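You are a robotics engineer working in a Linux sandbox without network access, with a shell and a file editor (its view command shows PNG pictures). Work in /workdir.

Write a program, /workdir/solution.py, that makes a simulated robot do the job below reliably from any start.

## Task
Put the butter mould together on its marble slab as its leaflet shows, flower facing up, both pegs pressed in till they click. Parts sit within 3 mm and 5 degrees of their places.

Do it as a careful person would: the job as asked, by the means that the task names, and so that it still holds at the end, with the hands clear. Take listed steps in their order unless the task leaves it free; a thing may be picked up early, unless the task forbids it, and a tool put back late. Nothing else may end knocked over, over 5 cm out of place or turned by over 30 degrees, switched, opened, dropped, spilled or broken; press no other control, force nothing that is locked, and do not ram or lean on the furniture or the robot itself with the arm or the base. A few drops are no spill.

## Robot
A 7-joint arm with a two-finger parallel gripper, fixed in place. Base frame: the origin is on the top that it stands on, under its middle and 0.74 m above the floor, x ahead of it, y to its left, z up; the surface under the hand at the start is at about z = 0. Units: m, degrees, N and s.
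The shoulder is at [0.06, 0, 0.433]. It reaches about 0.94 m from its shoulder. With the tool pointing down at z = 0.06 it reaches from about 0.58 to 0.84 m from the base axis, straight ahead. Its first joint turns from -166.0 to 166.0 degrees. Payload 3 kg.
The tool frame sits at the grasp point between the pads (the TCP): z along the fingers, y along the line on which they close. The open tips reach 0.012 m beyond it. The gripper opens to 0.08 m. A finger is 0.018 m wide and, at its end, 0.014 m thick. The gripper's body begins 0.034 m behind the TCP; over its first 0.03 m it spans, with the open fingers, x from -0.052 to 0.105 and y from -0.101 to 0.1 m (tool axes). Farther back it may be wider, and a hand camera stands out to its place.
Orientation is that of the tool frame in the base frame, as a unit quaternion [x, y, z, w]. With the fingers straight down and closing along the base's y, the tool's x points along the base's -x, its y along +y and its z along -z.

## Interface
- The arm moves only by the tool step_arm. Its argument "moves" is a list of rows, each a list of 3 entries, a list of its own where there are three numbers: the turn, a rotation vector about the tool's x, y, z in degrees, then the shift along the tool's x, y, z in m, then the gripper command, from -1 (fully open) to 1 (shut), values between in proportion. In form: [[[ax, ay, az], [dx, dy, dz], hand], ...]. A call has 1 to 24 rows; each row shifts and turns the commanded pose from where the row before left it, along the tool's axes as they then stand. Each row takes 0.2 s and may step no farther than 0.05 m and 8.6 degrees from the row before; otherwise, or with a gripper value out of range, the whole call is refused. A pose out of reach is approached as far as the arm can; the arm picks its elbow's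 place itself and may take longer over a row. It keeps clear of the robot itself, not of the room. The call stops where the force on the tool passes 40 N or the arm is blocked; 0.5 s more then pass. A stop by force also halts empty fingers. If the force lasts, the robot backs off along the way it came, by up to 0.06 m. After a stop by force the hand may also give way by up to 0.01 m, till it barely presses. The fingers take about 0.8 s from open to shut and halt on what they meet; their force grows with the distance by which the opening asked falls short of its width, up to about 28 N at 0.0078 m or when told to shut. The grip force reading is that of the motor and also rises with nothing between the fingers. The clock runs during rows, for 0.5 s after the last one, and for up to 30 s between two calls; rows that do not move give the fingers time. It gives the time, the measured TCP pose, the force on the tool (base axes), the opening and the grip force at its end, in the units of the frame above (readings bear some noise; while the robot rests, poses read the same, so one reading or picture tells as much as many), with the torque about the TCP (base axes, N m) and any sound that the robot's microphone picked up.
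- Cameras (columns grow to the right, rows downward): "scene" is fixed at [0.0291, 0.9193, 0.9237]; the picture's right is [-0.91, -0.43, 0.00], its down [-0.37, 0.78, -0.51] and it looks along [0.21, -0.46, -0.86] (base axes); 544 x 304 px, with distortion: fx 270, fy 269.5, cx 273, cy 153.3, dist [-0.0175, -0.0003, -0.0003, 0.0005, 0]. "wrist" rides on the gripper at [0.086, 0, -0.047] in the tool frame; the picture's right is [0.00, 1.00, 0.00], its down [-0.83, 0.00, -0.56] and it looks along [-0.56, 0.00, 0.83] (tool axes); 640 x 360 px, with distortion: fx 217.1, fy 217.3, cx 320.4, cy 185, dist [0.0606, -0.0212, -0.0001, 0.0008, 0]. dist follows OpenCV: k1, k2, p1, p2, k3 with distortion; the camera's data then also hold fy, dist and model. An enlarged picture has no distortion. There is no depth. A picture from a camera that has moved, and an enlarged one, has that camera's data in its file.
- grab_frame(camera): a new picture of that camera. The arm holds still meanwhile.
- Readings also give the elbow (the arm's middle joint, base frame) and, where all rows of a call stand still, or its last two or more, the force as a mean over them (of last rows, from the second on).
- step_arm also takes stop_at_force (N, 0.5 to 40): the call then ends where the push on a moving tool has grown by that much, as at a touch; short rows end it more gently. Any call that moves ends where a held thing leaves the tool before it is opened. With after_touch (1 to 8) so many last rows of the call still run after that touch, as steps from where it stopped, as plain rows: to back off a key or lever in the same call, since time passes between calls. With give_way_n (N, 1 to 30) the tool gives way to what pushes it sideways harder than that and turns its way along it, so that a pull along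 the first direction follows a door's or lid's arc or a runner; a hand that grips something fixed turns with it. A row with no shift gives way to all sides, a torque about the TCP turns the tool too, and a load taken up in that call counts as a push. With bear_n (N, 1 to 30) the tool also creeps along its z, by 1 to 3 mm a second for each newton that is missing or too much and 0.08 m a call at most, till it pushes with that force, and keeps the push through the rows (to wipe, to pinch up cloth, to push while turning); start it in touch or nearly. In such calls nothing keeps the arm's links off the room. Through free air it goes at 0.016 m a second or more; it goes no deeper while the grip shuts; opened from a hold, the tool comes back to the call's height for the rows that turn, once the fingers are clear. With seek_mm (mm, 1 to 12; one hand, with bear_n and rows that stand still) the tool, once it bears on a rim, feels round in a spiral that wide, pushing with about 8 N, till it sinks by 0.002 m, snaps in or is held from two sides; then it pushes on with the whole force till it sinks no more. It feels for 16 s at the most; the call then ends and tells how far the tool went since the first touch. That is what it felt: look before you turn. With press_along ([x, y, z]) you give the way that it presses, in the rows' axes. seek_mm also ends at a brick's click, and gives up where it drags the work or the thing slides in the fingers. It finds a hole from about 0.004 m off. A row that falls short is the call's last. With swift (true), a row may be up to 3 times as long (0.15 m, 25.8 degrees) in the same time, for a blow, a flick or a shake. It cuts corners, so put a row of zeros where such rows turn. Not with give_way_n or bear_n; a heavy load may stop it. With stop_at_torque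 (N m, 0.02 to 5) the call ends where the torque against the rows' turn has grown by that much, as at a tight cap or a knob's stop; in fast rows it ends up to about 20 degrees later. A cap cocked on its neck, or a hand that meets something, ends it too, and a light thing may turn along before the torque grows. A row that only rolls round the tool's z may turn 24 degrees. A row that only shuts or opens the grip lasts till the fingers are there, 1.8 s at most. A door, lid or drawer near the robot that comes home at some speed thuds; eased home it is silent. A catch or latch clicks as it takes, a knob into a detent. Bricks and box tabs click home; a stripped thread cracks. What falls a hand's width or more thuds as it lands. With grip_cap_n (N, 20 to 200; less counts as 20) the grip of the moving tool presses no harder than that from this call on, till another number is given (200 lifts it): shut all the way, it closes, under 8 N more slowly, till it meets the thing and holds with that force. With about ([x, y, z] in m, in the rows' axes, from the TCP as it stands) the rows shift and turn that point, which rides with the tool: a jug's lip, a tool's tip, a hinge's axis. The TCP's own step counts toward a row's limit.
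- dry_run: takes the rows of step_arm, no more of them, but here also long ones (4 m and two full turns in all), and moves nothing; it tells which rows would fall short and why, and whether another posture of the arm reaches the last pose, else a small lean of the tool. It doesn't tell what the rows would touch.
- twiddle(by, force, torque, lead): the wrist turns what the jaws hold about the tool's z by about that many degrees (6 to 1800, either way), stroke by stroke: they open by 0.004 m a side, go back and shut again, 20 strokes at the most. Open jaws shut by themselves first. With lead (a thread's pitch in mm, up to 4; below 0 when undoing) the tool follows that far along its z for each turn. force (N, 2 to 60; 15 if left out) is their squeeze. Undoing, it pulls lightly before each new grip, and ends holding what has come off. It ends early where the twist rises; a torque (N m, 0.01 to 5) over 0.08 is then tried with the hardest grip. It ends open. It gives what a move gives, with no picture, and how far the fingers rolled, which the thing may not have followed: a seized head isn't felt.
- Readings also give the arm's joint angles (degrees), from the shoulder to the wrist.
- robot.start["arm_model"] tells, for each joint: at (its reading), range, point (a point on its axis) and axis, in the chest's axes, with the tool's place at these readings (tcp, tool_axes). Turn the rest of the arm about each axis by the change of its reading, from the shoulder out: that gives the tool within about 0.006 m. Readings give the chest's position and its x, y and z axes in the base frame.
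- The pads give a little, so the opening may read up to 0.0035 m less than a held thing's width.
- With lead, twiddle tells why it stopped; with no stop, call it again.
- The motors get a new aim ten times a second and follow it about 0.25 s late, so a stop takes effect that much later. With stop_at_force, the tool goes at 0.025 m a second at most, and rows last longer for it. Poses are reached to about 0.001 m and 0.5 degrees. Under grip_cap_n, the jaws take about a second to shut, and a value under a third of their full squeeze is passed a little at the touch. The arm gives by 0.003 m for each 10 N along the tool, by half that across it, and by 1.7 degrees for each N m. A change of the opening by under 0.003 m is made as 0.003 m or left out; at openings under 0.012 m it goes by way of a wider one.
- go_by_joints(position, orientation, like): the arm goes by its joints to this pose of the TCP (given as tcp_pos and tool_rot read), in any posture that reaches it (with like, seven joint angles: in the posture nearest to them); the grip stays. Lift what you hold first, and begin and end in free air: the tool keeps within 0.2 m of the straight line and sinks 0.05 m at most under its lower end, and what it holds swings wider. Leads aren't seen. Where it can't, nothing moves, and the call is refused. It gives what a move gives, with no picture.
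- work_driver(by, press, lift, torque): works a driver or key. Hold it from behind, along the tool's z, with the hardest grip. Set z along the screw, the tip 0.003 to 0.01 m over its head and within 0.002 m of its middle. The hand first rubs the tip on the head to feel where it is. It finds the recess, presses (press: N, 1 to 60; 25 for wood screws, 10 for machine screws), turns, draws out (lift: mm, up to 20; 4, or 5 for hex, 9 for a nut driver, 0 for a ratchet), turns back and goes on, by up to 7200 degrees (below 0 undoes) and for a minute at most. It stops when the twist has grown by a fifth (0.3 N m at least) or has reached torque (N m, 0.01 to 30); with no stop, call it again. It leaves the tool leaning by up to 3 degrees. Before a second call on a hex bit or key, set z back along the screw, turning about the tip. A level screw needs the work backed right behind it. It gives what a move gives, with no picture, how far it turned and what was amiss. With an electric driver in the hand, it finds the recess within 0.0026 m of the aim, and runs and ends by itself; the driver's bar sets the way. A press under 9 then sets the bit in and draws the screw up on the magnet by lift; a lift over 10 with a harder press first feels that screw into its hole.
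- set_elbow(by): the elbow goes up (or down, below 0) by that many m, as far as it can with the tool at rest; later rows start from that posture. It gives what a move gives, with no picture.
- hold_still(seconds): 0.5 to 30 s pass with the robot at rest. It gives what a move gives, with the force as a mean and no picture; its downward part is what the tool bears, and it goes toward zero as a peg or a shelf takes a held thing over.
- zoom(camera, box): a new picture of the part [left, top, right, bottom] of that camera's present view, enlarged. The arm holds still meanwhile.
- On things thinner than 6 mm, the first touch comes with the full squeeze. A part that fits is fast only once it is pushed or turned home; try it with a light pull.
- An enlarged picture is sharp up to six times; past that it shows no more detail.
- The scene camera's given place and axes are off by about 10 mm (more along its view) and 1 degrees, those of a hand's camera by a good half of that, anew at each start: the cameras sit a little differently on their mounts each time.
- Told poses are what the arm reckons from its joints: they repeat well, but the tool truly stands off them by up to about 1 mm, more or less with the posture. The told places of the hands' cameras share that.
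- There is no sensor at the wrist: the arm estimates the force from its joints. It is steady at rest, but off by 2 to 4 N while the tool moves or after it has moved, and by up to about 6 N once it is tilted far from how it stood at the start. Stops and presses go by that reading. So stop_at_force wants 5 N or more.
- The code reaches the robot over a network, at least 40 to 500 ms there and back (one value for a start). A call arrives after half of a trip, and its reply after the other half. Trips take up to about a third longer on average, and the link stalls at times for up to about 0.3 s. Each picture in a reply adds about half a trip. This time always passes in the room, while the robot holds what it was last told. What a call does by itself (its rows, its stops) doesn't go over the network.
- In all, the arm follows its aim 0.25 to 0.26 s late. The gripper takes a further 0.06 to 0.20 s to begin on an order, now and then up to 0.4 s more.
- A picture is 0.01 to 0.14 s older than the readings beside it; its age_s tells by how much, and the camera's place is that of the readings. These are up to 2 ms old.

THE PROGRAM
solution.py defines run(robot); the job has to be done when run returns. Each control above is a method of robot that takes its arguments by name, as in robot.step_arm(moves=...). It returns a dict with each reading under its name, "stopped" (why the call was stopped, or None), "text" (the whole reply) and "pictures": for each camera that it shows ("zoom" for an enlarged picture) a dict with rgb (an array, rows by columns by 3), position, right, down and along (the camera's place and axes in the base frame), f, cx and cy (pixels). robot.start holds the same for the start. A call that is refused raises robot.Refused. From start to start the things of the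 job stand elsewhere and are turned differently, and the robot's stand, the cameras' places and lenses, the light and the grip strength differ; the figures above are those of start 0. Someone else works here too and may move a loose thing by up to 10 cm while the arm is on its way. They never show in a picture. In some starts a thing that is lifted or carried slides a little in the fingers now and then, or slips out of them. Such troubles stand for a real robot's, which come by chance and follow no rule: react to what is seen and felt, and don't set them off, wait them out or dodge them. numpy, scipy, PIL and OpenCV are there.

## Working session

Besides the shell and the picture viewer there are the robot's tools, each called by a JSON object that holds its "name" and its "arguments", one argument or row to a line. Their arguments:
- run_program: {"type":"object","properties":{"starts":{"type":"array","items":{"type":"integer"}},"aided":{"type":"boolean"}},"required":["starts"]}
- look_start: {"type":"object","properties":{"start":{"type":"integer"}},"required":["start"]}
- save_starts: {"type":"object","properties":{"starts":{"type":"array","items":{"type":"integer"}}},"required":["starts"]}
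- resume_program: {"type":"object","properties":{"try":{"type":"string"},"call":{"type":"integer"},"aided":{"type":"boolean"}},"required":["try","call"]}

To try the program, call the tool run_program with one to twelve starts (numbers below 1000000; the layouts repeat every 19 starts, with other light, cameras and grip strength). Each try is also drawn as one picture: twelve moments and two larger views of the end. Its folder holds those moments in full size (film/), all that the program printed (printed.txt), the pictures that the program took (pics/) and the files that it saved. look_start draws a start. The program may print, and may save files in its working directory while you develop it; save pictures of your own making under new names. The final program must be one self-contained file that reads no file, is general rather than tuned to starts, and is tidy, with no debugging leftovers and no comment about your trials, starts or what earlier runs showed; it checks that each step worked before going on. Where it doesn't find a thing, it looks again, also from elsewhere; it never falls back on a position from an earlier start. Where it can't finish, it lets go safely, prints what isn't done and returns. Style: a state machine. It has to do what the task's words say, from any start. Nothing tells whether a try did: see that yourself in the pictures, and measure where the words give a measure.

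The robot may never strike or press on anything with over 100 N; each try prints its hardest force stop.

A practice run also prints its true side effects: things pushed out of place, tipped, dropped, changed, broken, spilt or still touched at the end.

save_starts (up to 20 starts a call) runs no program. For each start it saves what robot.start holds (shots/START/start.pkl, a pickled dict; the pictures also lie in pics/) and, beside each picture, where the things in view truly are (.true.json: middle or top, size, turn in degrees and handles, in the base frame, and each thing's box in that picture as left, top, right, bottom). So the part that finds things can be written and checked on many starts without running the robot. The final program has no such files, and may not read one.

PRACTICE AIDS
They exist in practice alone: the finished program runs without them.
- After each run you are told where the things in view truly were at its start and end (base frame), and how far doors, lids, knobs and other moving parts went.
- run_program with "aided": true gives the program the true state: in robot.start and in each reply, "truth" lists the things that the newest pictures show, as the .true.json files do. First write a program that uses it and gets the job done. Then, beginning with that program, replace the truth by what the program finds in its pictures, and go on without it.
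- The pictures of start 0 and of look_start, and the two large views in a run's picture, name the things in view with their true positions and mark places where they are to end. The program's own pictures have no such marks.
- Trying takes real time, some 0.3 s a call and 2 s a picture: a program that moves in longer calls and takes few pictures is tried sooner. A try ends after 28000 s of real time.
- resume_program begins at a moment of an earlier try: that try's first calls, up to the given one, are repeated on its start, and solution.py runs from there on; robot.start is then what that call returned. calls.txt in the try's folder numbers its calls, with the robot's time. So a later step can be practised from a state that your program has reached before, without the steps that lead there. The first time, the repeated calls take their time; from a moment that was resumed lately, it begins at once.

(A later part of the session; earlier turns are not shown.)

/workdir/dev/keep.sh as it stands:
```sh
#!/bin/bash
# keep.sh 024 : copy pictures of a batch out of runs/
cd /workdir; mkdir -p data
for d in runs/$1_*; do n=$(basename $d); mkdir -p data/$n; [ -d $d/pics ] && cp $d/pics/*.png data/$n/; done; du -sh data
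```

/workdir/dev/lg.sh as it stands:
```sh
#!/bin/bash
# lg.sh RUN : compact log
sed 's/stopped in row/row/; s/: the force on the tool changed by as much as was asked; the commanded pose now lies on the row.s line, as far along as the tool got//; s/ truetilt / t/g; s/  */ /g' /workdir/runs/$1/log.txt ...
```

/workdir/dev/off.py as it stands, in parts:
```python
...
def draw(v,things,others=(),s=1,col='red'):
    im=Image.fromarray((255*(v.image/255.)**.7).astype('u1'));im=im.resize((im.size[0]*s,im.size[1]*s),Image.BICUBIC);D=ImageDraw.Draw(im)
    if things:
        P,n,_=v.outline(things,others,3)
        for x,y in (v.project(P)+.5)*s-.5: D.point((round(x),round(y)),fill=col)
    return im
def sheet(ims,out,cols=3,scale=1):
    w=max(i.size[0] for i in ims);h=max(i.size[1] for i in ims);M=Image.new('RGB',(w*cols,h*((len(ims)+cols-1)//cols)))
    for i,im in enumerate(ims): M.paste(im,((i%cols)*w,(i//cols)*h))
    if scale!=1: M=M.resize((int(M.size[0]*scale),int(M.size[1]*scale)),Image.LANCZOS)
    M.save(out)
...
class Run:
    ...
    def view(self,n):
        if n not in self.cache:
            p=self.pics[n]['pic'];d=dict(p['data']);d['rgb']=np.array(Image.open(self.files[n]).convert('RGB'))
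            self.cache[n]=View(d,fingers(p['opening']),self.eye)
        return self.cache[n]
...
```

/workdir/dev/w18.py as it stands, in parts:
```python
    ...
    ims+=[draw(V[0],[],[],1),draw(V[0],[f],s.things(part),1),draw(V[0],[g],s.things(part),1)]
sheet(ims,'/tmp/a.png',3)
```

{"name": "run_program", "arguments": {
  "starts": [114,117,118,120,122,123,125,128,130,131,132],
  "aided": true
}}

```text
start 114: the program ran to its end; ended at 1224 s after 593 calls; force stops 0; side effects: none; picture: runs/036_start114/film.png
truly, at the start (base frame, m): grooved marble slab middle [0.262, 0.477, 0.012], turned -96.0 degrees; long mould board middle [0.296, 0.751, 0.047], turned -97.0 degrees; short mould board middle [0.243, 0.813, 0.043], turned -97.0 degrees; walnut yoke middle [0.28, 0.18, 0.022], turned -90.0 degrees; long mould board middle [0.356, 0.744, 0.047], turned 83.0 degrees; short mould board middle [0.23, 0.704, 0.043], turned -97.0 degrees; walnut yoke middle [0.304, 0.099, 0.018], turned -160.0 degrees; carved flower print middle [0.26, 0.277, 0.015], turned -90.0 degrees; butter plunger middle [0.355, 0.277, 0.054], turned -90.0 degrees; boxwood peg middle [0.37, 0.18, 0.06], turned 180.0 degrees; boxwood peg middle [0.37, 0.13, 0.06], turned 180.0 degrees; teal swim shorts middle [0.545, 0.029, 0.031], its own corners (two of the hem, then the upper outer ends) [[0.502, 0.061, 0.001], [0.532, -0.051, 0.001], [0.578, -0.013, 0.004], [0.599, 0.022, 0.001]], the middle of its top edge [0.655, 0.006, 0.02], 24% lying open; mould parts board middle [0.31, 0.225, 0.017], turned -90.0 degrees
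truly, at the end (base frame, m): grooved marble slab middle [0.262, 0.477, 0.012], turned -96.0 degrees; long mould board middle [0.229, 0.481, 0.055], turned -96.0 degrees; short mould board middle [0.256, 0.418, 0.059], turned -6.0 degrees; walnut yoke middle [0.254, 0.396, 0.086], turned -96.0 degrees; long mould board middle [0.297, 0.475, 0.055], turned 84.0 degrees; short mould board middle [0.269, 0.537, 0.059], turned -6.0 degrees; walnut yoke middle [0.271, 0.56, 0.086], turned -96.0 degrees; carved flower print middle [0.262, 0.478, 0.027], turned -96.0 degrees; butter plunger middle [0.355, 0.277, 0.054], turned -90.0 degrees; boxwood peg middle [0.271, 0.559, 0.078], turned -159.0 degrees; boxwood peg middle [0.254, 0.396, 0.069], turned 31.0 degrees; mould board rack middle [0.296, 0.751, 0.009], turned -97.0 degrees; butter mould leaflet middle [0.542, 0.503, 0.133], turned -93.0 degrees
approach: the flower print is not where it was
approach: the flower print is not where it was
approach: the flower print is not where it was
FORCED DROP short board 206.5 683.9 46.4 yaw 92.5 tilt 7.5
bring: forced
bring: the part slipped out of the fingers
inspect: a peg is not in its place
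inspect: a peg is not in its place
align: the mould does not look as it should
search: there is no place to look from
search: there is no place to look from
not done: a peg is not in its place
not done: a plunger is not in its place
calls 593 sim 1224.0 real 4581 cpu 554 MB 287 setbacks 32

start 117: the program ran to its end; ended at 758 s after 356 calls; force stops 0; side effects: none; picture: runs/036_start117/film.png
truly, at the start (base frame, m): grooved marble slab middle [0.325, -0.078, 0.012], turned -128.0 degrees; long mould board middle [0.54, 0.101, 0.047], turned -134.0 degrees; short mould board middle [0.536, 0.183, 0.043], turned -134.0 degrees; walnut yoke middle [0.113, -0.283, 0.022], turned -135.0 degrees; long mould board middle [0.583, 0.059, 0.047], turned 46.0 degrees; short mould board middle [0.459, 0.104, 0.043], turned -134.0 degrees; walnut yoke middle [0.078, -0.318, 0.022], turned -135.0 degrees; carved flower print middle [0.168, -0.2, 0.015], turned -135.0 degrees; butter plunger middle [0.235, -0.267, 0.054], turned -135.0 degrees; boxwood peg middle [0.177, -0.346, 0.06], turned 135.0 degrees; boxwood peg middle [0.141, -0.382, 0.06], turned 135.0 degrees; butter mould leaflet middle [0.49, -0.269, 0.133], turned -138.0 degrees; mould parts board middle [0.166, -0.272, 0.017], turned -135.0 degrees; mould board rack middle [0.54, 0.101, 0.009], turned -134.0 degrees
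truly, at the end (base frame, m): grooved marble slab middle [0.326, -0.078, 0.012], turned -128.0 degrees; long mould board middle [0.299, -0.057, 0.055], turned -128.0 degrees; short mould board middle [0.363, -0.03, 0.059], turned 142.0 degrees; walnut yoke middle [0.377, -0.013, 0.086], turned -128.0 degrees; long mould board middle [0.352, -0.099, 0.055], turned 52.0 degrees; short mould board middle [0.288, -0.125, 0.059], turned 142.0 degrees; walnut yoke middle [0.275, -0.142, 0.086], turned -128.0 degrees; butter plunger middle [0.326, -0.078, 0.08], turned -128.0 degrees; boxwood peg middle [0.275, -0.143, 0.069], turned -28.0 degrees; boxwood peg middle [0.376, -0.014, 0.069], turned 127.0 degrees; butter mould leaflet middle [0.49, -0.269, 0.133], turned -138.0 degrees; mould board rack middle [0.54, 0.101, 0.009], turned -134.0 degrees; mould parts board middle [0.166, -0.272, 0.017], turned -135.0 degrees
FORCED DROP peg 144.1 -302.3 53.1 yaw 55.1 tilt 6.8
bring: forced
calls 356 sim 757.0 real 2977 cpu 238 MB 288 setbacks 1

start 118: the program ran to its end; ended at 753 s after 365 calls; force stops 0; side effects: none; picture: runs/036_start118/film.png
truly, at the start (base frame, m): grooved marble slab middle [0.365, -0.059, 0.012], turned 146.0 degrees; long mould board middle [0.527, 0.088, 0.047], turned -135.0 degrees; short mould board middle [0.523, 0.17, 0.043], turned -135.0 degrees; walnut yoke middle [0.113, -0.272, 0.022], turned -132.0 degrees; long mould board middle [0.569, 0.046, 0.047], turned 45.0 degrees; short mould board middle [0.445, 0.092, 0.043], turned -135.0 degrees; walnut yoke middle [0.08, -0.309, 0.022], turned -132.0 degrees; carved flower print middle [0.163, -0.187, 0.015], turned -132.0 degrees; butter plunger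 middle [0.234, -0.25, 0.054], turned -132.0 degrees; boxwood peg middle [0.18, -0.332, 0.06], turned 138.0 degrees; boxwood peg middle [0.147, -0.37, 0.06], turned 138.0 degrees; mould board rack middle [0.527, 0.088, 0.009], turned -135.0 degrees; butter mould leaflet middle [0.542, -0.225, 0.133], turned -136.0 degrees
truly, at the end (base frame, m): grooved marble slab middle [0.365, -0.059, 0.012], turned 146.0 degrees; long mould board middle [0.384, -0.031, 0.055], turned 146.0 degrees; short mould board middle [0.414, -0.093, 0.059], turned -124.0 degrees; walnut yoke middle [0.297, -0.013, 0.086], turned 146.0 degrees; long mould board middle [0.345, -0.087, 0.055], turned -34.0 degrees; short mould board middle [0.315, -0.026, 0.059], turned -124.0 degrees; walnut yoke middle [0.432, -0.106, 0.086], turned 146.0 degrees; butter plunger middle [0.365, -0.059, 0.08], turned 146.0 degrees; boxwood peg middle [0.297, -0.013, 0.069], turned 124.0 degrees; boxwood peg middle [0.433, -0.106, 0.069], turned 148.0 degrees; butter mould leaflet middle [0.542, -0.225, 0.133], turned -136.0 degrees; mould board rack middle [0.527, 0.088, 0.009], turned -135.0 degrees; mould parts board middle [0.166, -0.259, 0.017], turned -132.0 degrees
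FORCED DROP flower print 158.6 -178.9 85.3 yaw 47.3 tilt 1.0
bring: forced
bring: the part slipped out of the fingers
calls 365 sim 753.0 real 2966 cpu 268 MB 282 setbacks 2

start 120: the program ran to its end; ended at 410 s after 121 calls; force stops 0; side effects: none; picture: runs/036_start120/film.png
truly, at the start (base frame, m): grooved marble slab middle [0.31, 0.48, 0.012], turned -90.0 degrees; long mould board middle [0.31, 0.738, 0.047], turned -90.0 degrees; short mould board middle [0.25, 0.793, 0.043], turned -90.0 degrees; walnut yoke middle [0.28, 0.18, 0.022], turned -90.0 degrees; long mould board middle [0.37, 0.737, 0.047], turned 90.0 degrees; short mould board middle [0.249, 0.683, 0.043], turned -90.0 degrees; walnut yoke middle [0.28, 0.13, 0.022], turned -90.0 degrees; carved flower print middle [0.26, 0.277, 0.015], turned -90.0 degrees; butter plunger middle [0.355, 0.277, 0.054], turned -90.0 degrees; boxwood peg middle [0.37, 0.18, 0.06], turned 180.0 degrees; boxwood peg middle [0.37, 0.13, 0.06], turned 180.0 degrees
truly, at the end (base frame, m): grooved marble slab middle [0.31, 0.48, 0.012], turned -90.0 degrees; long mould board middle [0.348, 0.756, 0.044], turned -90.0 degrees; short mould board middle [0.25, 0.793, 0.043], turned -90.0 degrees; walnut yoke middle [0.28, 0.18, 0.022], turned -90.0 degrees; long mould board middle [0.374, 0.737, 0.047], turned 90.0 degrees; short mould board middle [0.249, 0.683, 0.043], turned -90.0 degrees; walnut yoke middle [0.28, 0.13, 0.022], turned -90.0 degrees; carved flower print middle [0.31, 0.48, 0.027], turned -90.0 degrees; butter plunger middle [0.355, 0.277, 0.054], turned -90.0 degrees; boxwood peg middle [0.37, 0.18, 0.06], turned 180.0 degrees; butter mould leaflet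 middle [0.538, 0.496, 0.133], turned -85.0 degrees; mould board rack middle [0.31, 0.738, 0.009], turned -90.0 degrees; yellow t-shirt middle [0.548, 0.939, 0.032], its own corners (two of the hem, then the upper outer ends) [[0.469, 0.934, 0.001], [0.541, 0.943, 0.001], [0.598, 0.841, 0.001], [0.494, 1.016, 0.001]], the middle of its top edge [0.632, 0.917, 0.005], 20% lying open
FORCED DROP long board 324.7 756.0 89.8 yaw 89.4 tilt 4.4
bring: forced
make_room: there is no way to take the long board
make_room: there is no way to take the long board
make_room: there is no way to take the long board
make_room: there is no way to take the long board
make_room: there is no way to take the long board
make_room: there is no way to take the long board
not done: a long board is not in its place
not done: a long board is not in its place
not done: a short board is not in its place
not done: a short board is not in its place
not done: a yoke is not in its place
not done: a yoke is not in its place
not done: a peg is not in its place
not done: a peg is not in its place
not done: a plunger is not in its place
calls 121 sim 409.8 real 1672 cpu 359 MB 277 setbacks 31

start 122: the program ran to its end; ended at 707 s after 391 calls; force stops 0; side effects: none; picture: runs/036_start122/film.png
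truly, at the start (base frame, m): grooved marble slab middle [0.287, 0.385, 0.012], turned -86.0 degrees; long mould board middle [0.283, 0.65, 0.047], turned -93.0 degrees; short mould board middle [0.225, 0.708, 0.043], turned -93.0 degrees; walnut yoke middle [0.28, 0.08, 0.022], turned -90.0 degrees; long mould board middle [0.343, 0.647, 0.047], turned 87.0 degrees; short mould board middle [0.22, 0.598, 0.043], turned -93.0 degrees; walnut yoke middle [0.28, 0.03, 0.022], turned -90.0 degrees; carved flower print middle [0.26, 0.177, 0.015], turned -90.0 degrees; butter plunger middle [0.367, 0.199, 0.054], turned 25.0 degrees; boxwood peg middle [0.37, 0.08, 0.06], turned -180.0 degrees; boxwood peg middle [0.37, 0.03, 0.06], turned -180.0 degrees; mould board rack middle [0.283, 0.65, 0.009], turned -93.0 degrees; mould parts board middle [0.31, 0.125, 0.017], turned -90.0 degrees
truly, at the end (base frame, m): grooved marble slab middle [0.287, 0.385, 0.012], turned -86.0 degrees; long mould board middle [0.253, 0.383, 0.055], turned -86.0 degrees; short mould board middle [0.282, 0.445, 0.059], turned -175.0 degrees; walnut yoke middle [0.293, 0.303, 0.086], turned -86.0 degrees; long mould board middle [0.321, 0.388, 0.055], turned 94.0 degrees; short mould board middle [0.291, 0.325, 0.059], turned -176.0 degrees; walnut yoke middle [0.281, 0.467, 0.086], turned -86.0 degrees; carved flower print middle [0.287, 0.385, 0.027], turned -85.0 degrees; butter plunger middle [0.288, 0.386, 0.08], turned 95.0 degrees; boxwood peg middle [0.293, 0.304, 0.069], turned -5.0 degrees; boxwood peg middle [0.281, 0.467, 0.069], turned 170.0 degrees; mould parts board middle [0.31, 0.125, 0.017], turned -90.0 degrees; butter mould leaflet middle [0.54, 0.38, 0.133],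 turned -90.0 degrees; mould board rack middle [0.283, 0.65, 0.009], turned -93.0 degrees
FORCED DROP peg 308.1 85.6 55.7 yaw 92.3 tilt 3.4
bring: forced
bring: the part slipped out of the fingers
calls 391 sim 706.9 real 2826 cpu 222 MB 299 setbacks 2

start 123: the program ran to its end; ended at 814 s after 334 calls; force stops 1, the hardest at 43 N; side effects: none; picture: runs/036_start123/film.png
truly, at the start (base frame, m): grooved marble slab middle [0.303, -0.123, 0.012], turned 38.0 degrees; long mould board middle [0.495, 0.082, 0.047], turned -130.0 degrees; short mould board middle [0.485, 0.162, 0.043], turned -130.0 degrees; walnut yoke middle [0.078, -0.318, 0.022], turned -135.0 degrees; long mould board middle [0.541, 0.043, 0.047], turned 50.0 degrees; short mould board middle [0.414, 0.078, 0.043], turned -130.0 degrees; walnut yoke middle [0.042, -0.354, 0.022], turned -135.0 degrees; carved flower print middle [0.132, -0.235, 0.015], turned -135.0 degrees; butter plunger middle [0.232, -0.322, 0.054], turned 45.0 degrees; boxwood peg middle [0.141, -0.382, 0.06], turned 135.0 degrees; boxwood peg middle [0.106, -0.417, 0.06], turned 135.0 degrees; butter mould leaflet middle [0.474, -0.29, 0.133], turned -135.0 degrees; mould parts board middle [0.131, -0.308, 0.017], turned -135.0 degrees
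truly, at the end (base frame, m): grooved marble slab middle [0.303, -0.123, 0.012], turned 38.0 degrees; long mould board middle [0.281, -0.096, 0.055], turned -142.0 degrees; short mould board middle [0.35, -0.086, 0.059], turned 128.0 degrees; walnut yoke middle [0.237, -0.173, 0.086], turned -142.0 degrees; long mould board middle [0.323, -0.15, 0.055], turned 38.0 degrees; short mould board middle [0.255, -0.159, 0.059], turned 128.0 degrees; walnut yoke middle [0.368, -0.073, 0.086], turned -142.0 degrees; butter plunger middle [0.304, -0.123, 0.08], turned 37.0 degrees; boxwood peg middle [0.368, -0.073, 0.069], turned 117.0 degrees; boxwood peg middle [0.238, -0.173, 0.069], turned -121.0 degrees; butter mould leaflet middle [0.474, -0.29, 0.133], turned -135.0 degrees; mould board rack middle [0.495, 0.082, 0.009], turned -130.0 degrees; mould parts board middle [0.131, -0.307, 0.017], turned -135.0 degrees
bring: the part slipped out of the fingers
FORCED DROP short board 467.5 101.0 83.8 yaw 45.7 tilt 8.0
bring: forced
calls 334 sim 813.6 real 3017 cpu 235 MB 289 setbacks 2

start 125: the program ran to its end; ended at 838 s after 371 calls; force stops 0; side effects: none; picture: runs/036_start125/film.png
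truly, at the start (base frame, m): grooved marble slab middle [0.302, 0.376, 0.012], turned -86.0 degrees; long mould board middle [0.29, 0.637, 0.047], turned -100.0 degrees; short mould board middle [0.24, 0.701, 0.043], turned -100.0 degrees; walnut yoke middle [0.28, 0.08, 0.022], turned -90.0 degrees; long mould board middle [0.349, 0.627, 0.047], turned 80.0 degrees; short mould board middle [0.222, 0.592, 0.043], turned -100.0 degrees; walnut yoke middle [0.28, 0.03, 0.022], turned -90.0 degrees; carved flower print middle [0.26, 0.177, 0.015], turned -90.0 degrees; butter plunger middle [0.355, 0.177, 0.054], turned -90.0 degrees; boxwood peg middle [0.37, 0.08, 0.06], turned 180.0 degrees; boxwood peg middle [0.37, 0.03, 0.06], turned 180.0 degrees; butter mould leaflet middle [0.54, 0.363, 0.133], turned -86.0 degrees; teal swim shorts middle [0.545, -0.071, 0.031], its own corners (two of the hem, then the upper outer ends) [[0.502, -0.039, 0.001], [0.532, -0.151, 0.001], [0.578, -0.113, 0.004], [0.599, -0.078, 0.001]], the middle of its top edge [0.655, -0.094, 0.02], 24% lying open; mould parts board middle [0.31, 0.125, 0.017], turned -90.0 degrees
truly, at the end (base frame, m): grooved marble slab middle [0.302, 0.376, 0.012], turned -86.0 degrees; long mould board middle [0.268, 0.372, 0.055], turned -86.0 degrees; short mould board middle [0.297, 0.435, 0.059], turned -176.0 degrees; walnut yoke middle [0.296, 0.457, 0.086], turned -86.0 degrees; long mould board middle [0.336, 0.378, 0.055], turned 94.0 degrees; short mould board middle [0.306, 0.315, 0.059], turned -176.0 degrees; walnut yoke middle [0.308, 0.294, 0.086], turned -86.0 degrees; butter plunger middle [0.302, 0.376, 0.08], turned -86.0 degrees; boxwood peg middle [0.308, 0.294, 0.069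], turned 175.0 degrees; boxwood peg middle [0.296, 0.457, 0.069], turned -171.0 degrees; butter mould leaflet middle [0.541, 0.364, 0.133], turned -85.0 degrees; mould parts board middle [0.31, 0.125, 0.017], turned -90.0 degrees; mould board rack middle [0.29, 0.637, 0.009], turned -100.0 degrees
search: there is no place to look from
FORCED DROP short board 221.5 589.8 41.8 yaw 75.5 tilt 8.7
bring: forced
bring: the part slipped out of the fingers
calls 371 sim 837.8 real 3194 cpu 312 MB 288 setbacks 7

start 128: the program ran to its end; ended at 919 s after 428 calls; force stops 0; side effects: none; picture: runs/036_start128/film.png
truly, at the start (base frame, m): grooved marble slab middle [0.28, 0.303, 0.012], turned -5.0 degrees; long mould board middle [0.308, 0.536, 0.047], turned -95.0 degrees; short mould board middle [0.253, 0.596, 0.043], turned -95.0 degrees; walnut yoke middle [0.289, -0.019, 0.022], turned -83.0 degrees; long mould board middle [0.368, 0.53, 0.047], turned 85.0 degrees; short mould board middle [0.243, 0.486, 0.043], turned -95.0 degrees; walnut yoke middle [0.295, -0.068, 0.022], turned -83.0 degrees; carved flower print middle [0.257, 0.075, 0.015], turned -83.0 degrees; butter plunger middle [0.364, 0.143, 0.054], turned -81.0 degrees; boxwood peg middle [0.379, -0.008, 0.06], turned -173.0 degrees; boxwood peg middle [0.385, -0.057, 0.06], turned -173.0 degrees; butter mould leaflet middle [0.54, 0.28, 0.133], turned -90.0 degrees; mould board rack middle [0.308, 0.536, 0.009], turned -95.0 degrees
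truly, at the end (base frame, m): 
FORCED DROP long board 310.1 550.8 93.3 yaw 85.0 tilt 4.2
bring: forced
bring: the part slipped out of the fingers
bring: the part slipped out of the fingers
put_down: the part slipped out of the fingers
bring: the part slipped out of the fingers
calls 428 sim 918.1 real 3448 cpu 287 MB 287 setbacks 5

start 130: the program ran to its end; ended at 1001 s after 507 calls; force stops 1, the hardest at 42 N; side effects: none; picture: runs/036_start130/film.png
truly, at the start (base frame, m): grooved marble slab middle [0.346, -0.086, 0.012], turned -135.0 degrees; long mould board middle [0.521, 0.09, 0.047], turned -139.0 degrees; short mould board middle [0.523, 0.171, 0.043], turned -139.0 degrees; walnut yoke middle [0.113, -0.283, 0.022], turned -135.0 degrees; long mould board middle [0.561, 0.045, 0.047], turned 41.0 degrees; short mould board middle [0.44, 0.099, 0.043], turned -139.0 degrees; walnut yoke middle [0.074, -0.351, 0.018], turned -86.0 degrees; carved flower print middle [0.168, -0.2, 0.015], turned -135.0 degrees; butter plunger middle [0.252, -0.267, 0.054], turned 32.0 degrees; boxwood peg middle [0.177, -0.346, 0.06], turned 135.0 degrees; boxwood peg middle [0.141, -0.382, 0.06], turned 135.0 degrees; mould board rack middle [0.521, 0.09, 0.009], turned -139.0 degrees
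truly, at the end (base frame, m): grooved marble slab middle [0.346, -0.086, 0.012], turned -135.0 degrees; long mould board middle [0.322, -0.062, 0.055], turned -135.0 degrees; short mould board middle [0.303, -0.129, 0.059], turned -45.0 degrees; walnut yoke middle [0.288, -0.144, 0.086], turned -135.0 degrees; long mould board middle [0.37, -0.11, 0.055], turned 45.0 degrees; short mould board middle [0.388, -0.044, 0.059], turned 135.0 degrees; walnut yoke middle [0.404, -0.028, 0.086], turned -135.0 degrees; butter plunger middle [0.346, -0.086, 0.08], turned 45.0 degrees; boxwood peg middle [0.288, -0.144, 0.069], turned -131.0 degrees; boxwood peg middle [0.404, -0.028, 0.069], turned 125.0 degrees; butter mould leaflet middle [0.522, -0.249, 0.133], turned -131.0 degrees; mould board rack middle [0.521, 0.09, 0.009], turned -139.0 degrees; mould parts board middle [0.166, -0.272, 0.017], turned -135.0 degrees
grip: the fingers did not close squarely on the flower print
inspect: a long board is not in its place
FORCED DROP peg 175.4 -346.1 83.0 yaw -160.3 tilt 1.3
bring: forced
calls 507 sim 1000.9 real 3829 cpu 326 MB 278 setbacks 5

start 131: the program ran to its end; ended at 700 s after 335 calls; force stops 0; side effects: none; picture: runs/036_start131/film.png
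truly, at the start (base frame, m): grooved marble slab middle [0.31, 0.48, 0.012], turned -90.0 degrees; long mould board middle [0.296, 0.735, 0.047], turned -97.0 degrees; short mould board middle [0.243, 0.797, 0.043], turned -97.0 degrees; walnut yoke middle [0.28, 0.18, 0.022], turned -90.0 degrees; long mould board middle [0.356, 0.728, 0.047], turned 83.0 degrees; short mould board middle [0.23, 0.688, 0.043], turned -97.0 degrees; walnut yoke middle [0.28, 0.13, 0.022], turned -90.0 degrees; carved flower print middle [0.26, 0.277, 0.015], turned -90.0 degrees; butter plunger middle [0.358, 0.251, 0.054], turned 180.0 degrees; boxwood peg middle [0.37, 0.18, 0.06], turned 180.0 degrees; boxwood peg middle [0.37, 0.13, 0.06], turned 180.0 degrees; butter mould leaflet middle [0.538, 0.492, 0.133], turned -89.0 degrees; teal swim shorts middle [0.545, 0.029, 0.031], its own corners (two of the hem, then the upper outer ends) [[0.502, 0.061, 0.001], [0.532, -0.051, 0.001], [0.578, -0.013, 0.004], [0.599, 0.022, 0.001]], the middle of its top edge [0.655, 0.006, 0.02], 24% lying open; mould parts board middle [0.31, 0.225, 0.017], turned -90.0 degrees
truly, at the end (base frame, m): grooved marble slab middle [0.31, 0.48, 0.012], turned -90.0 degrees; long mould board middle [0.276, 0.48, 0.055], turned -90.0 degrees; short mould board middle [0.31, 0.42, 0.059], turned 0.0 degrees; walnut yoke middle [0.31, 0.562, 0.086], turned -90.0 degrees; long mould board middle [0.344, 0.48, 0.055], turned 90.0 degrees; short mould board middle [0.31, 0.54, 0.059], turned 180.0 degrees; walnut yoke middle [0.31, 0.398, 0.086], turned -90.0 degrees; butter plunger middle [0.31, 0.481, 0.08], turned 90.0 degrees; boxwood peg middle [0.31, 0.562, 0.069], turned 169.0 degrees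; boxwood peg middle [0.31, 0.398, 0.069], turned -171.0 degrees; butter mould leaflet middle [0.538, 0.492, 0.133], turned -89.0 degrees; mould parts board middle [0.31, 0.225, 0.017], turned -90.0 degrees; mould board rack middle [0.296, 0.735, 0.009], turned -97.0 degrees
FORCED DROP peg 369.2 180.1 72.8 yaw -30.0 tilt 0.5
bring: forced
calls 335 sim 699.5 real 2803 cpu 197 MB 284 setbacks 1

start 132: the program ran to its end; ended at 727 s after 365 calls; force stops 0; side effects: none; picture: runs/036_start132/film.png
truly, at the start (base frame, m): grooved marble slab middle [0.279, -0.048, 0.012], turned 124.0 degrees; long mould board middle [0.45, 0.102, 0.047], turned -128.0 degrees; short mould board middle [0.437, 0.182, 0.043], turned -128.0 degrees; walnut yoke middle [0.045, -0.269, 0.022], turned -138.0 degrees; long mould board middle [0.498, 0.065, 0.047], turned 52.0 degrees; short mould board middle [0.369, 0.095, 0.043], turned -128.0 degrees; walnut yoke middle [0.001, -0.31, 0.022], turned 45.0 degrees; carved flower print middle [0.105, -0.19, 0.015], turned -138.0 degrees; butter plunger middle [0.185, -0.27, 0.054], turned -127.0 degrees; boxwood peg middle [0.105, -0.337, 0.06], turned 132.0 degrees; boxwood peg middle [0.068, -0.37, 0.06], turned 132.0 degrees; butter mould leaflet middle [0.417, -0.278, 0.133], turned -136.0 degrees; teal swim shorts middle [0.124, -0.577, 0.031], its own corners (two of the hem, then the upper outer ends) [[0.115, -0.524, 0.001], [0.057, -0.624, 0.001], [0.117, -0.63, 0.004], [0.156, -0.62, 0.001]], the middle of its top edge [0.185, -0.671, 0.02], 24% lying open; mould parts board middle [0.099, -0.262, 0.017], turned -138.0 degrees
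truly, at the end (base frame, m): grooved marble slab middle [0.279, -0.048, 0.012], turned 124.0 degrees; long mould board middle [0.307, -0.029, 0.055], turned 125.0 degrees; short mould board middle [0.313, -0.097, 0.059], turned -146.0 degrees; walnut yoke middle [0.232, 0.02, 0.086], turned 125.0 degrees; long mould board middle [0.251, -0.067, 0.055], turned -56.0 degrees; short mould board middle [0.245, 0.002, 0.059], turned -145.0 degrees; walnut yoke middle [0.326, -0.116, 0.086], turned 125.0 degrees; butter plunger middle [0.28, -0.048, 0.08], turned -56.0 degrees; boxwood peg middle [0.233, 0.019, 0.069], turned -173.0 degrees; boxwood peg middle [0.326, -0.116, 0.069], turned 112.0 degrees; mould board rack middle [0.45, 0.102, 0.009], turned -128.0 degrees; butter mould leaflet middle [0.418, -0.279, 0.133], turned -136.0 degrees; yellow t-shirt middle [0.769, 0.064, 0.032], its own corners (two of the hem, then the upper outer ends) [[0.71, 0.117, 0.001], [0.767, 0.072, 0.001], [0.734, -0.04, 0.001], [0.784, 0.158, 0.001]], the middle of its top edge [0.812, -0.011, 0.005], 20% lying open
grip: the arm falls short of a pose
grip: the flower print is out of reach
grip: the flower print is out of reach
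FORCED DROP plunger 246.0 -279.8 68.3 yaw 48.5 tilt 5.8
bring: forced
calls 365 sim 726.6 real 2808 cpu 211 MB 285 setbacks 4
```

```bash
cd /workdir; dev/keep.sh 036; grep -n "!!" runs/036_start114/log.txt; cat dev/sm.sh; awk '/^PRESS/{f=1} f' runs/036_start114/log.txt | cut -c1-230 | head -150
```

```text
3.2G	data
34:   !! approach: the flower print is not where it was
51:   !! approach: the flower print is not where it was
79:   !! approach: the flower print is not where it was
170:   !! FORCED DROP short board 206.5 683.9 46.4 yaw 92.5 tilt 7.5
171:   !! bring: forced
250:   !! bring: the part slipped out of the fingers
301:   !! inspect: a peg is not in its place
326:   !! inspect: a peg is not in its place
342:   !! align: the mould does not look as it should
394:   !! search: there is no place to look from
412:   !! search: there is no place to look from
418:   !! not done: a peg is not in its place
419:   !! not done: a plunger is not in its place
#!/bin/bash
# sm.sh RUN FROM TO [width]: log between call numbers, without listings
/workdir/dev/lg.sh $1 400 | awk -v a=$2 -v b=$3 '/^[A-Z_]+ #/{n=substr($2,2)+0} n>=a&&n<=b' | sed 's/ real=[0-9]*//; s/ slab [-0-9. ]*yaw [-0-9.]* tilt [0-9.]*//; s/heard=None //; s/step_arm stopped=//; s/\. / /g; s/\.\]/]/g' | grep -v '^\(RELEASE\|VERIFY\|CHOOSE\|BRING\|GRIP\)' | cut -c1-${4:-170}
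PRESS #470 t=953 real=3770
   #473 step_arm stopped=stopped in row 21: the force on the tool changed by as much as was asked; the commanded pose now lies on the row's line, as far along as the tool got heard=None f=[-0.4, 0.0, -0.7] tcp=[254.  396.9 138.5] 
   #475 step_arm stopped=stopped in row 24: the force on the tool changed by as much as was asked; the commanded pose now lies on the row's line, as far along as the tool got heard=snap f=[-0.7, 0.3, 2.2] tcp=[255.5 397.5 133.3] w
CHOOSE #476 t=973 real=3835
SEARCH #476 t=973 real=3835
      plunger 354.6 278.3 8.0 yaw 89.7 tilt 0.1 [err [-0.4  1.3  0. ] -0 truetilt 0]
   (search took 5 s cpu)
SEARCH #499 t=1009 real=3943
      plunger 354.8 278.5 7.6 yaw 89.9 tilt 0.2 [err [-0.   1.5 -0.4] -0 truetilt 0]
   (search took 7 s cpu)
SEARCH #506 t=1025 real=3992
   !! search: there is no place to look from
CHOOSE #506 t=1025 real=3992
SEARCH #506 t=1025 real=3992
      plunger 354.8 278.5 7.6 yaw 89.9 tilt 0.2 [err [-0.   1.5 -0.4] -0 truetilt 0]
   (search took 6 s cpu)
SEARCH #529 t=1069 real=4121
      plunger 354.8 278.4 7.8 yaw 89.8 tilt 0.3 [err [ 0.   1.3 -0.2] -0 truetilt 0]
   (search took 8 s cpu)
SEARCH #535 t=1083 real=4163
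      plunger 354.8 278.4 7.8 yaw 89.8 tilt 0.3 [err [ 0.   1.3 -0.2] -0 truetilt 0]
CHOOSE #541 t=1101 real=4212
SEARCH #541 t=1101 real=4212
      plunger 354.8 278.4 7.8 yaw 89.8 tilt 0.3 [err [ 0.   1.3 -0.2] -0 truetilt 0]
   (search took 13 s cpu)
SEARCH #564 t=1140 real=4332
      plunger 355.5 278.4 7.9 yaw -90.3 tilt 0.2 [err [ 0.3  1.3 -0.1] -0 truetilt 0]
   (search took 24 s cpu)
SEARCH #570 t=1161 real=4418
   !! search: there is no place to look from
CHOOSE #570 t=1161 real=4418
SEARCH #570 t=1161 real=4418
      plunger 355.5 278.4 7.9 yaw -90.3 tilt 0.2 [err [ 0.3  1.3 -0.1] -0 truetilt 0]
   (search took 5 s cpu)
WIND_UP #593 t=1224 real=4581
   !! not done: a peg is not in its place
   !! not done: a plunger is not in its place
cost {'go_by_joints': [183, 1540, 659], 'grab_frame': [85, 223, 0], 'zoom': [152, 413, 0], 'step_arm': [142, 1451, 565], 'dry_run': [31, 42, 0]}
```

```bash
cd /workdir; sed -n 18,84p runs/036_start114/log.txt | grep -v "^      \(long\|short\|yoke\|peg\|plunger\)" | cut -c1-200; echo ......; sed -n 270,384p runs/036_start114/log.txt | sed 's/stopped in row [0-9]*: the force on the tool changed by as much as was asked; the commanded pose now lies on the row.s line, as far along as the tool got/FSTOP/' | cut -c1-220
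```

```text
   (search took 23 s cpu)
SEARCH #35 t=84 real=389
      flower print 260.3 278.3 22.0 yaw 89.9 tilt 178.6 [err [0.1 1.3 0. ] -0 truetilt 0]
   (search took 31 s cpu)
CHOOSE #43 t=119 real=526
   plan flower print cost 9.9 hold [15.  0. -3.] tilt 40 w 54 drop 0.0 rest 34.8 494.8 54.0 yaw 137.3 tilt 90.0 q [ 63.  43.  -1. 130. -22.  47.  -8.] [  93.   53.   11.   97.  -35.   79. -192.]
APPROACH #43 t=119 real=531
   !! approach: the flower print is not where it was
CHOOSE #47 t=154 real=590
SEARCH #47 t=154 real=590
      flower print 260.3 278.6 22.1 yaw 90.0 tilt 179.2 [err [0.2 1.6 0.1] 0 truetilt 0]
   (search took 53 s cpu)
CHOOSE #54 t=166 real=704
   plan flower print cost 10.3 hold [46.  0. -3.] tilt 20 w 54 drop 0.0 rest 45.2 485.2 54.0 yaw -42.7 tilt 90.0 q [ 62.  39.  -3. 138. -21.  23. -10.] [  69.   39.    5.  136.  114.   65. -176.]
APPROACH #54 t=166 real=707
   !! approach: the flower print is not where it was
CHOOSE #58 t=203 real=807
SEARCH #58 t=203 real=807
      flower print 260.2 278.7 21.9 yaw 90.0 tilt 178.4 [err [-0.   1.7 -0.1] 0 truetilt 0]
   (search took 90 s cpu)
SEARCH #64 t=213 real=982
      flower print 260.8 278.4 22.8 yaw 89.8 tilt 178.0 [err [0.5 1.5 0.8] -0 truetilt 0]
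   (search took 22 s cpu)
CHOOSE #86 t=277 real=1178
   plan flower print cost 10.3 hold [40.  0. -3.] tilt 20 w 54 drop 0.0 rest 34.8 494.8 54.0 yaw 137.3 tilt 90.0 q [  56.   38.    1.  139.  -25.   22. -188.] [109.  63.  -4.  81. -27. 100. -20.]
APPROACH #86 t=277 real=1181
   !! approach: the flower print is not where it was
CHOOSE #89 t=304 real=1238
SEARCH #89 t=304 real=1238
      flower print 259.8 278.9 7.7 yaw -90.0 tilt 1.4 [err [-0.   1.9 -0.3] 0 truetilt 0]
......
   ends [ 0.1  0.5 -0.6] q [ 63.  41.   3. 111.   4.  29.  67.]
RELEASE #323 t=701 real=2773
VERIFY #325 t=704 real=2781
   check yoke [-0.1  0.4  0. ] 0.3 0.92 67 65 
   check yoke [0. 0. 0.] 0.0 0.22 0 0 
   check short board [ 0.1  0.2 -0. ] 0.1 0.53 3 2 
   check short board [0.5 0.5 0.4] 0.5 0.71 47 46 
   check long board [0.5 1.3 0.7] 1.0 0.82 121 108 
   check long board [-0.6 -0.4  0.3] 0.3 0.76 110 112 
   check flower print [-1.3 -0.2  0. ] 1.0 0.58 28 19 
CHOOSE #326 t=704 real=2786
   plan peg cost 2.2 hold [ 0.  0. 97.] tilt 1 w 20.5 drop 11 seat q [ 28.  22.   2. 159.   3.  -1. -66.] [ 65.  23.  -0. 146.  -0.  11. -20.]
   (choose took 12 s cpu)
APPROACH #326 t=704 real=2798
      peg 370.2 179.8 8.7 yaw 120.3 tilt 0.2 [err [ 0.1 -0.   1.2] 0 truetilt 0]
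GRIP #330 t=725 real=2846
   width 19.1 q [ 30.  21.  -1. 159.  -5.  -0. -56.]
BRING #334 t=731 real=2862
ALIGN #338 t=736 real=2880
   #341 sup 0.78 0.70 d0.22 off [ 2.6 -2.  95.4] [-1.1 -0.1 -0.1] hold [-0.9  0.2 99.1] 1.0 slab 262.2 478.6 0.9 yaw 84.2 tilt 0.2 [err [ 0.4  1.8 -1.3] 0 truetilt 1] [err [0.2 1.6 0.9] 0 truetilt 0]
   #346 sup 0.76 0.66 d0.20 off [26.3 41.2 96.1] [-1.3 -0.1  0.1] hold [-0.7 -0.1 98.9] 1.1 slab 262.0 478.6 0.4 yaw 84.1 tilt 0.2 [err [-0.3  2.1 -1. ] 0 truetilt 1] [err [0.  1.6 0.4] 0 truetilt 0]
   #351 sup 0.76 0.68 d0.20 off [ 1.5 -0.9 79.6] [-0.4 -0.3  0. ] hold [-0.5 -0.2 98.8] 1.3 slab 262.2 478.5 0.8 yaw 84.2 tilt 0.2 [err [ 0.5  1.3 -1.1] 0 truetilt 0] [err [0.2 1.5 0.8] 0 truetilt 0]
   #355 sup 0.75 0.70 d0.20 off [ 0.1 -0.  78.2] [0.2 0.2 0. ] hold [-0.8  0.2 99.3] 0.9 slab 262.3 478.3 0.8 yaw 84.2 tilt 0.2 [err [-0.4  2.2 -0.5] 0 truetilt 1] [err [0.3 1.3 0.8] 0 truetilt 0]
   (align took 6 s cpu)
INSERT #355 t=750 real=2955
   ends [ 1.3 -1.   2.9] q [ 62.  22.   1. 146.   1.  12. -21.]
RELEASE #357 t=759 real=2989
VERIFY #359 t=763 real=2999
   check peg [ 0.2 -0.2  0. ] 0.9 0.44 2 -7 ASTRAY
INSPECT #360 t=763 real=3002
   check peg [-0.8  0.4 14.4] 0.3 0.59 20 -15 ASTRAY
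   !! inspect: a peg is not in its place
CHOOSE #366 t=770 real=3022
SEARCH #366 t=770 real=3022
      peg 369.7 131.3 7.7 yaw 168.3 tilt 0.3 [err [-0.   1.3  0.2] 0 truetilt 0]
      peg 252.9 397.8 32.0 yaw 160.7 tilt 0.5 [err [-0.7  1.6 -0.5] 0 truetilt 1]
      plunger 354.6 278.3 8.0 yaw 89.7 tilt 0.1 [err [-0.4  1.3  0. ] -0 truetilt 0]
   (search took 11 s cpu)
CHOOSE #372 t=780 real=3061
   plan peg cost 2.1 hold [ 0.  0. 97.] tilt 1 w 20.5 drop 11 seat q [  63.   22.    1.  146.    1.   12. -128.] [  69.   38.    0.  115.   -1.   28. -134.]
   (choose took 5 s cpu)
APPROACH #372 t=780 real=3065
      peg 254.3 396.8 33.2 yaw 162.7 tilt 0.3 [err [0.3 1.1 0.7] 0 truetilt 1]
GRIP #375 t=798 real=3110
   width 19.3 q [  62.   22.    2.  146.   -3.   12. -126.]
BRING #379 t=804 real=3127
ALIGN #382 t=807 real=3145
   #385 sup 0.77 0.64 d0.14 off [ 1.4  0.2 98.4] [ 0.2 -0.3 -0. ] hold [-0.5 -0.5 99.2] 0.6 slab 262.6 478.9 -0.7 yaw 84.2 tilt 0.4 [err [-0.2  0.8 -1.4] 0 truetilt 0] [err [ 0.5  1.8 -0.7] 0 truetilt 0]
   #389 sup 0.76 0.62 d0.12 off [ 0.8  0.  78.7] [ 0.3 -0.3  0. ] hold [-0.4 -0.5 99.1] 0.6 slab 262.4 478.7 -0.4 yaw 84.2 tilt 0.4 [err [-0.4  0.8 -1.8] 0 truetilt 0] [err [ 0.3  1.7 -0.4] 0 truetilt 0]
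INSERT #389 t=811 real=3177
   ends [-0.8 -2.5  3.9] q [  71.   37.   -2.  115.    0.   27. -135.]
RELEASE #391 t=821 real=3216
VERIFY #393 t=825 real=3228
   check peg [0.5 0.  0. ] 0.5 0.28 -14 -19 ASTRAY
INSPECT #394 t=825 real=3231
   check peg [ 1.5 -0.   2.9] 0.4 0.45 2 -5 ASTRAY
   !! inspect: a peg is not in its place
CHOOSE #400 t=834 real=3261
SEARCH #400 t=834 real=3261
      peg 369.7 131.3 7.7 yaw 168.3 tilt 0.3 [err [-0.   1.3  0.2] 0 truetilt 0]
      plunger 354.6 278.3 8.0 yaw 89.7 tilt 0.1 [err [-0.4  1.3  0. ] -0 truetilt 0]
   (search took 15 s cpu)
CHOOSE #406 t=844 real=3305
   plan peg cost 2.2 hold [ 0.  0. 97.] tilt 0 w 20.5 drop 11 seat q [  22.   21.    1.  163.    1.   -3. -176.] [  69.   37.    0.  115.   -1.   27. -134.]
   (choose took 6 s cpu)
APPROACH #406 t=844 real=3311
      peg 372.0 131.4 8.1 yaw 170.2 tilt 0.9 [err [1.2 1.1 0.6] 0 truetilt 0]
GRIP #409 t=870 real=3363
   width 19.3 q [  23.   21.   -1.  163.   -3.   -5. -175.]
BRING #413 t=876 real=3378
ALIGN #417 t=881 real=3399
   #420 sup 0.71 0.56 d0.13 off [-4.6 10.7 97.9] [3.9 1.2 0.1] hold [ 0.3 -0.5 98.5] 3.8 slab 262.3 479.9 0.5 yaw 84.2 tilt 0.6 [err [-0.3  0.4 -1.2] 0 truetilt 4] [err [0.2 3.  0.5] 0 truetilt 0]
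   !! align: the mould does not look as it should
INSPECT #424 t=886 real=3456
   check yoke [-0.  -1.1  0. ] 0.8 0.73 82 81 
   check yoke [0.3 0.6 0. ] 0.5 0.89 124 120 
   check short board [0.8 0.8 0. ] 0.6 0.6 40 36 
   check short board [-1.  -0.5  0. ] 0.4 0.63 38 32 
   check long board [-0.6 -0.   0. ] 0.4 0.61 112 110 
   check long board [ 0.8  0.7 -0. ] 0.4 0.68 142 141 
   check flower print [ 0.5 -1.   1.1] 0.4 0.59 45 28 
   (inspect took 6 s cpu)
CHOOSE #431 t=898 real=3518
   plan peg cost 2.1 hold [ 0.1 -1.3 98.2] tilt 15 w 20.5 drop 11 seat q [ 64.  15.   2. 126.   5.  53.  16.] [ 67.  23.  -4. 145. -15.  15.  24.]
   (choose took 5 s cpu)
BRING #431 t=898 real=3523
ALIGN #433 t=911 real=3564
   #436 sup 0.63 0.63 d0.17 off [ 3.6 -2.2 97.9] [-0.5 -1.9  0.1] hold [-0.3 -0.5 98.7] 4.4 slab 262.0 478.3 0.8 yaw 84.2 tilt 0.3 [err [-0.7  2.  -1.4] 0 truetilt 2] [err [0.  1.4 0.8] 0 truetilt 0]
   #441 sup 0.73 0.57 d0.16 off [-21.   40.5  97.6] [-0.7 -2.8  0.3] hold [ 0.2 -0.4 98.2] 4.2 slab 261.3 478.3 1.1 yaw 84.1 tilt 0.5 [err [-0.7  1.1 -0.2] 0 truetilt 2] [err [-0.7  1.4  1.1] 0 truetilt 0]
   #446 sup 0.70 0.64 d0.15 off [-0.8  0.3 79.6] [ 0.2  0.4 -0.2] hold [-0.2 -0.5 98.7] 4.4 slab 261.8 478.5 0.6 yaw 84.2 tilt 0.3 [err [-0.7  1.6 -1. ] 0 truetilt 1] [err [-0.2  1.5  0.6] 0 truetilt 0]
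   (align took 4 s cpu)
INSERT #446 t=921 real=3628
   #447 step_arm stopped=FSTOP heard=None f=[-1.4, -1.4, 2.1] tcp=[254.1 396.8 197.6] w=19.3 q=[ 64.  10.   0. 146.  -7.  27.  16.]
   ends [-0.2 -0.6 84.4] q [ 64.   8.   0. 147.  -7.  28.  17.]
ALIGN #448 t=927 real=3645
   #451 sup 0.65 0.64 d0.16 off [-1.8 -0.9 83.8] [-0.4  0.7 -0.2] hold [-0.2 -0.5 98.6] 4.0 slab 262.0 478.4 0.8 yaw 84.1 tilt 0.3 [err [-0.1  1.6 -0.5] 0 truetilt 2] [err [-0.   1.5  0.8] 0 truetilt 0]
   #456 sup 0.73 0.56 d0.14 off [-25.8  42.1  83.2] [-0.7 -0.1 -0.1] hold [ 0.1 -0.5 98.3] 3.6 slab 261.4 478.6 0.9 yaw 84.1 tilt 0.4 [err [-0.4  1.4 -0.9] 0 truetilt 2] [err [-0.5  1.6  0.9] 0 truetilt 0]
   #461 sup 0.67 0.65 d0.15 off [-0.5  0.6 79.4] [-0.1  0.3 -0.2] hold [-0.2 -0.5 98.6] 3.9 slab 262.0 478.5 0.6 yaw 84.2 tilt 0.3 [err [ 0.4  1.1 -1.1] 0 truetilt 1] [err [-0.   1.5  0.6] 0 truetilt 0]
   #465 sup 0.66 0.64 d0.15 off [-0.   0.2 79.2] [ 0.2 -0.   0.1] hold [-0.2 -0.5 98.7] 3.9 slab 262.0 478.5 0.5 yaw 84.2 tilt 0.3 [err [-0.2  1.5 -0.5] 0 truetilt 1] [err [-0.   1.5  0.5] 0 truetilt 0]
   (align took 6 s cpu)
INSERT #465 t=940 real=3721
   ends [1.9 0.3 1. ] q [ 65.  22.  -1. 145. -12.  16.  22.]
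RELEASE #467 t=950 real=3757
VERIFY #469 t=953 real=3765
   check peg [ 0.   0.5 12.9] 0.4 0.67 30 -11 
   check yoke [0. 0. 0.] 0.0 0.0 0 0 
   check yoke [0.3 0.7 0. ] 0.5 0.9 136 130 
   check short board [ 0.3 -1.7  1.4] 0.2 0.7 45 26 
   check short board [0. 0. 0.] 0.0 0.0 0 0 
   check long board [-1.2  1.   0. ] 0.5 0.78 65 64 
   check long board [-0.4  0.1 -0. ] 0.4 0.8 105 105 
   check flower print [-0.2  0.2  0.4] 0.4 0.82 51 49 
CHOOSE #470 t=953 real=3770
PRESS #470 t=953 real=3770
   #473 step_arm stopped=FSTOP heard=None f=[-0.4, 0.0, -0.7] tcp=[254.  396.9 138.5] w=0.0 q=[ 63.  20.   1. 147.  -1.  13. -25.]
```

```bash
cd /workdir/dev; export OMP_NUM_THREADS=1; cat > w23.py <<'E'
from cases import *
name=sys.argv[1].replace('_','_start');R=Run(name);ims=[]
for n in map(int,sys.argv[2:]):
    n=min(k for k in R.pics if k>=n);p=R.pics[n]['pic'];R.eye.mount,R.eye.cast=p['mount'],p['cast']
    im=draw(R.view(n),[]);ImageDraw.Draw(im).text((4,4),'%d %s'%(n,p['state']),fill='red');ims.append(im)
sheet(ims,'/tmp/a.png',3)
E
python w23.py 036_114 37 39 42 46 49 52 360 362 364 366 394 396
```

```text
(no output)
```

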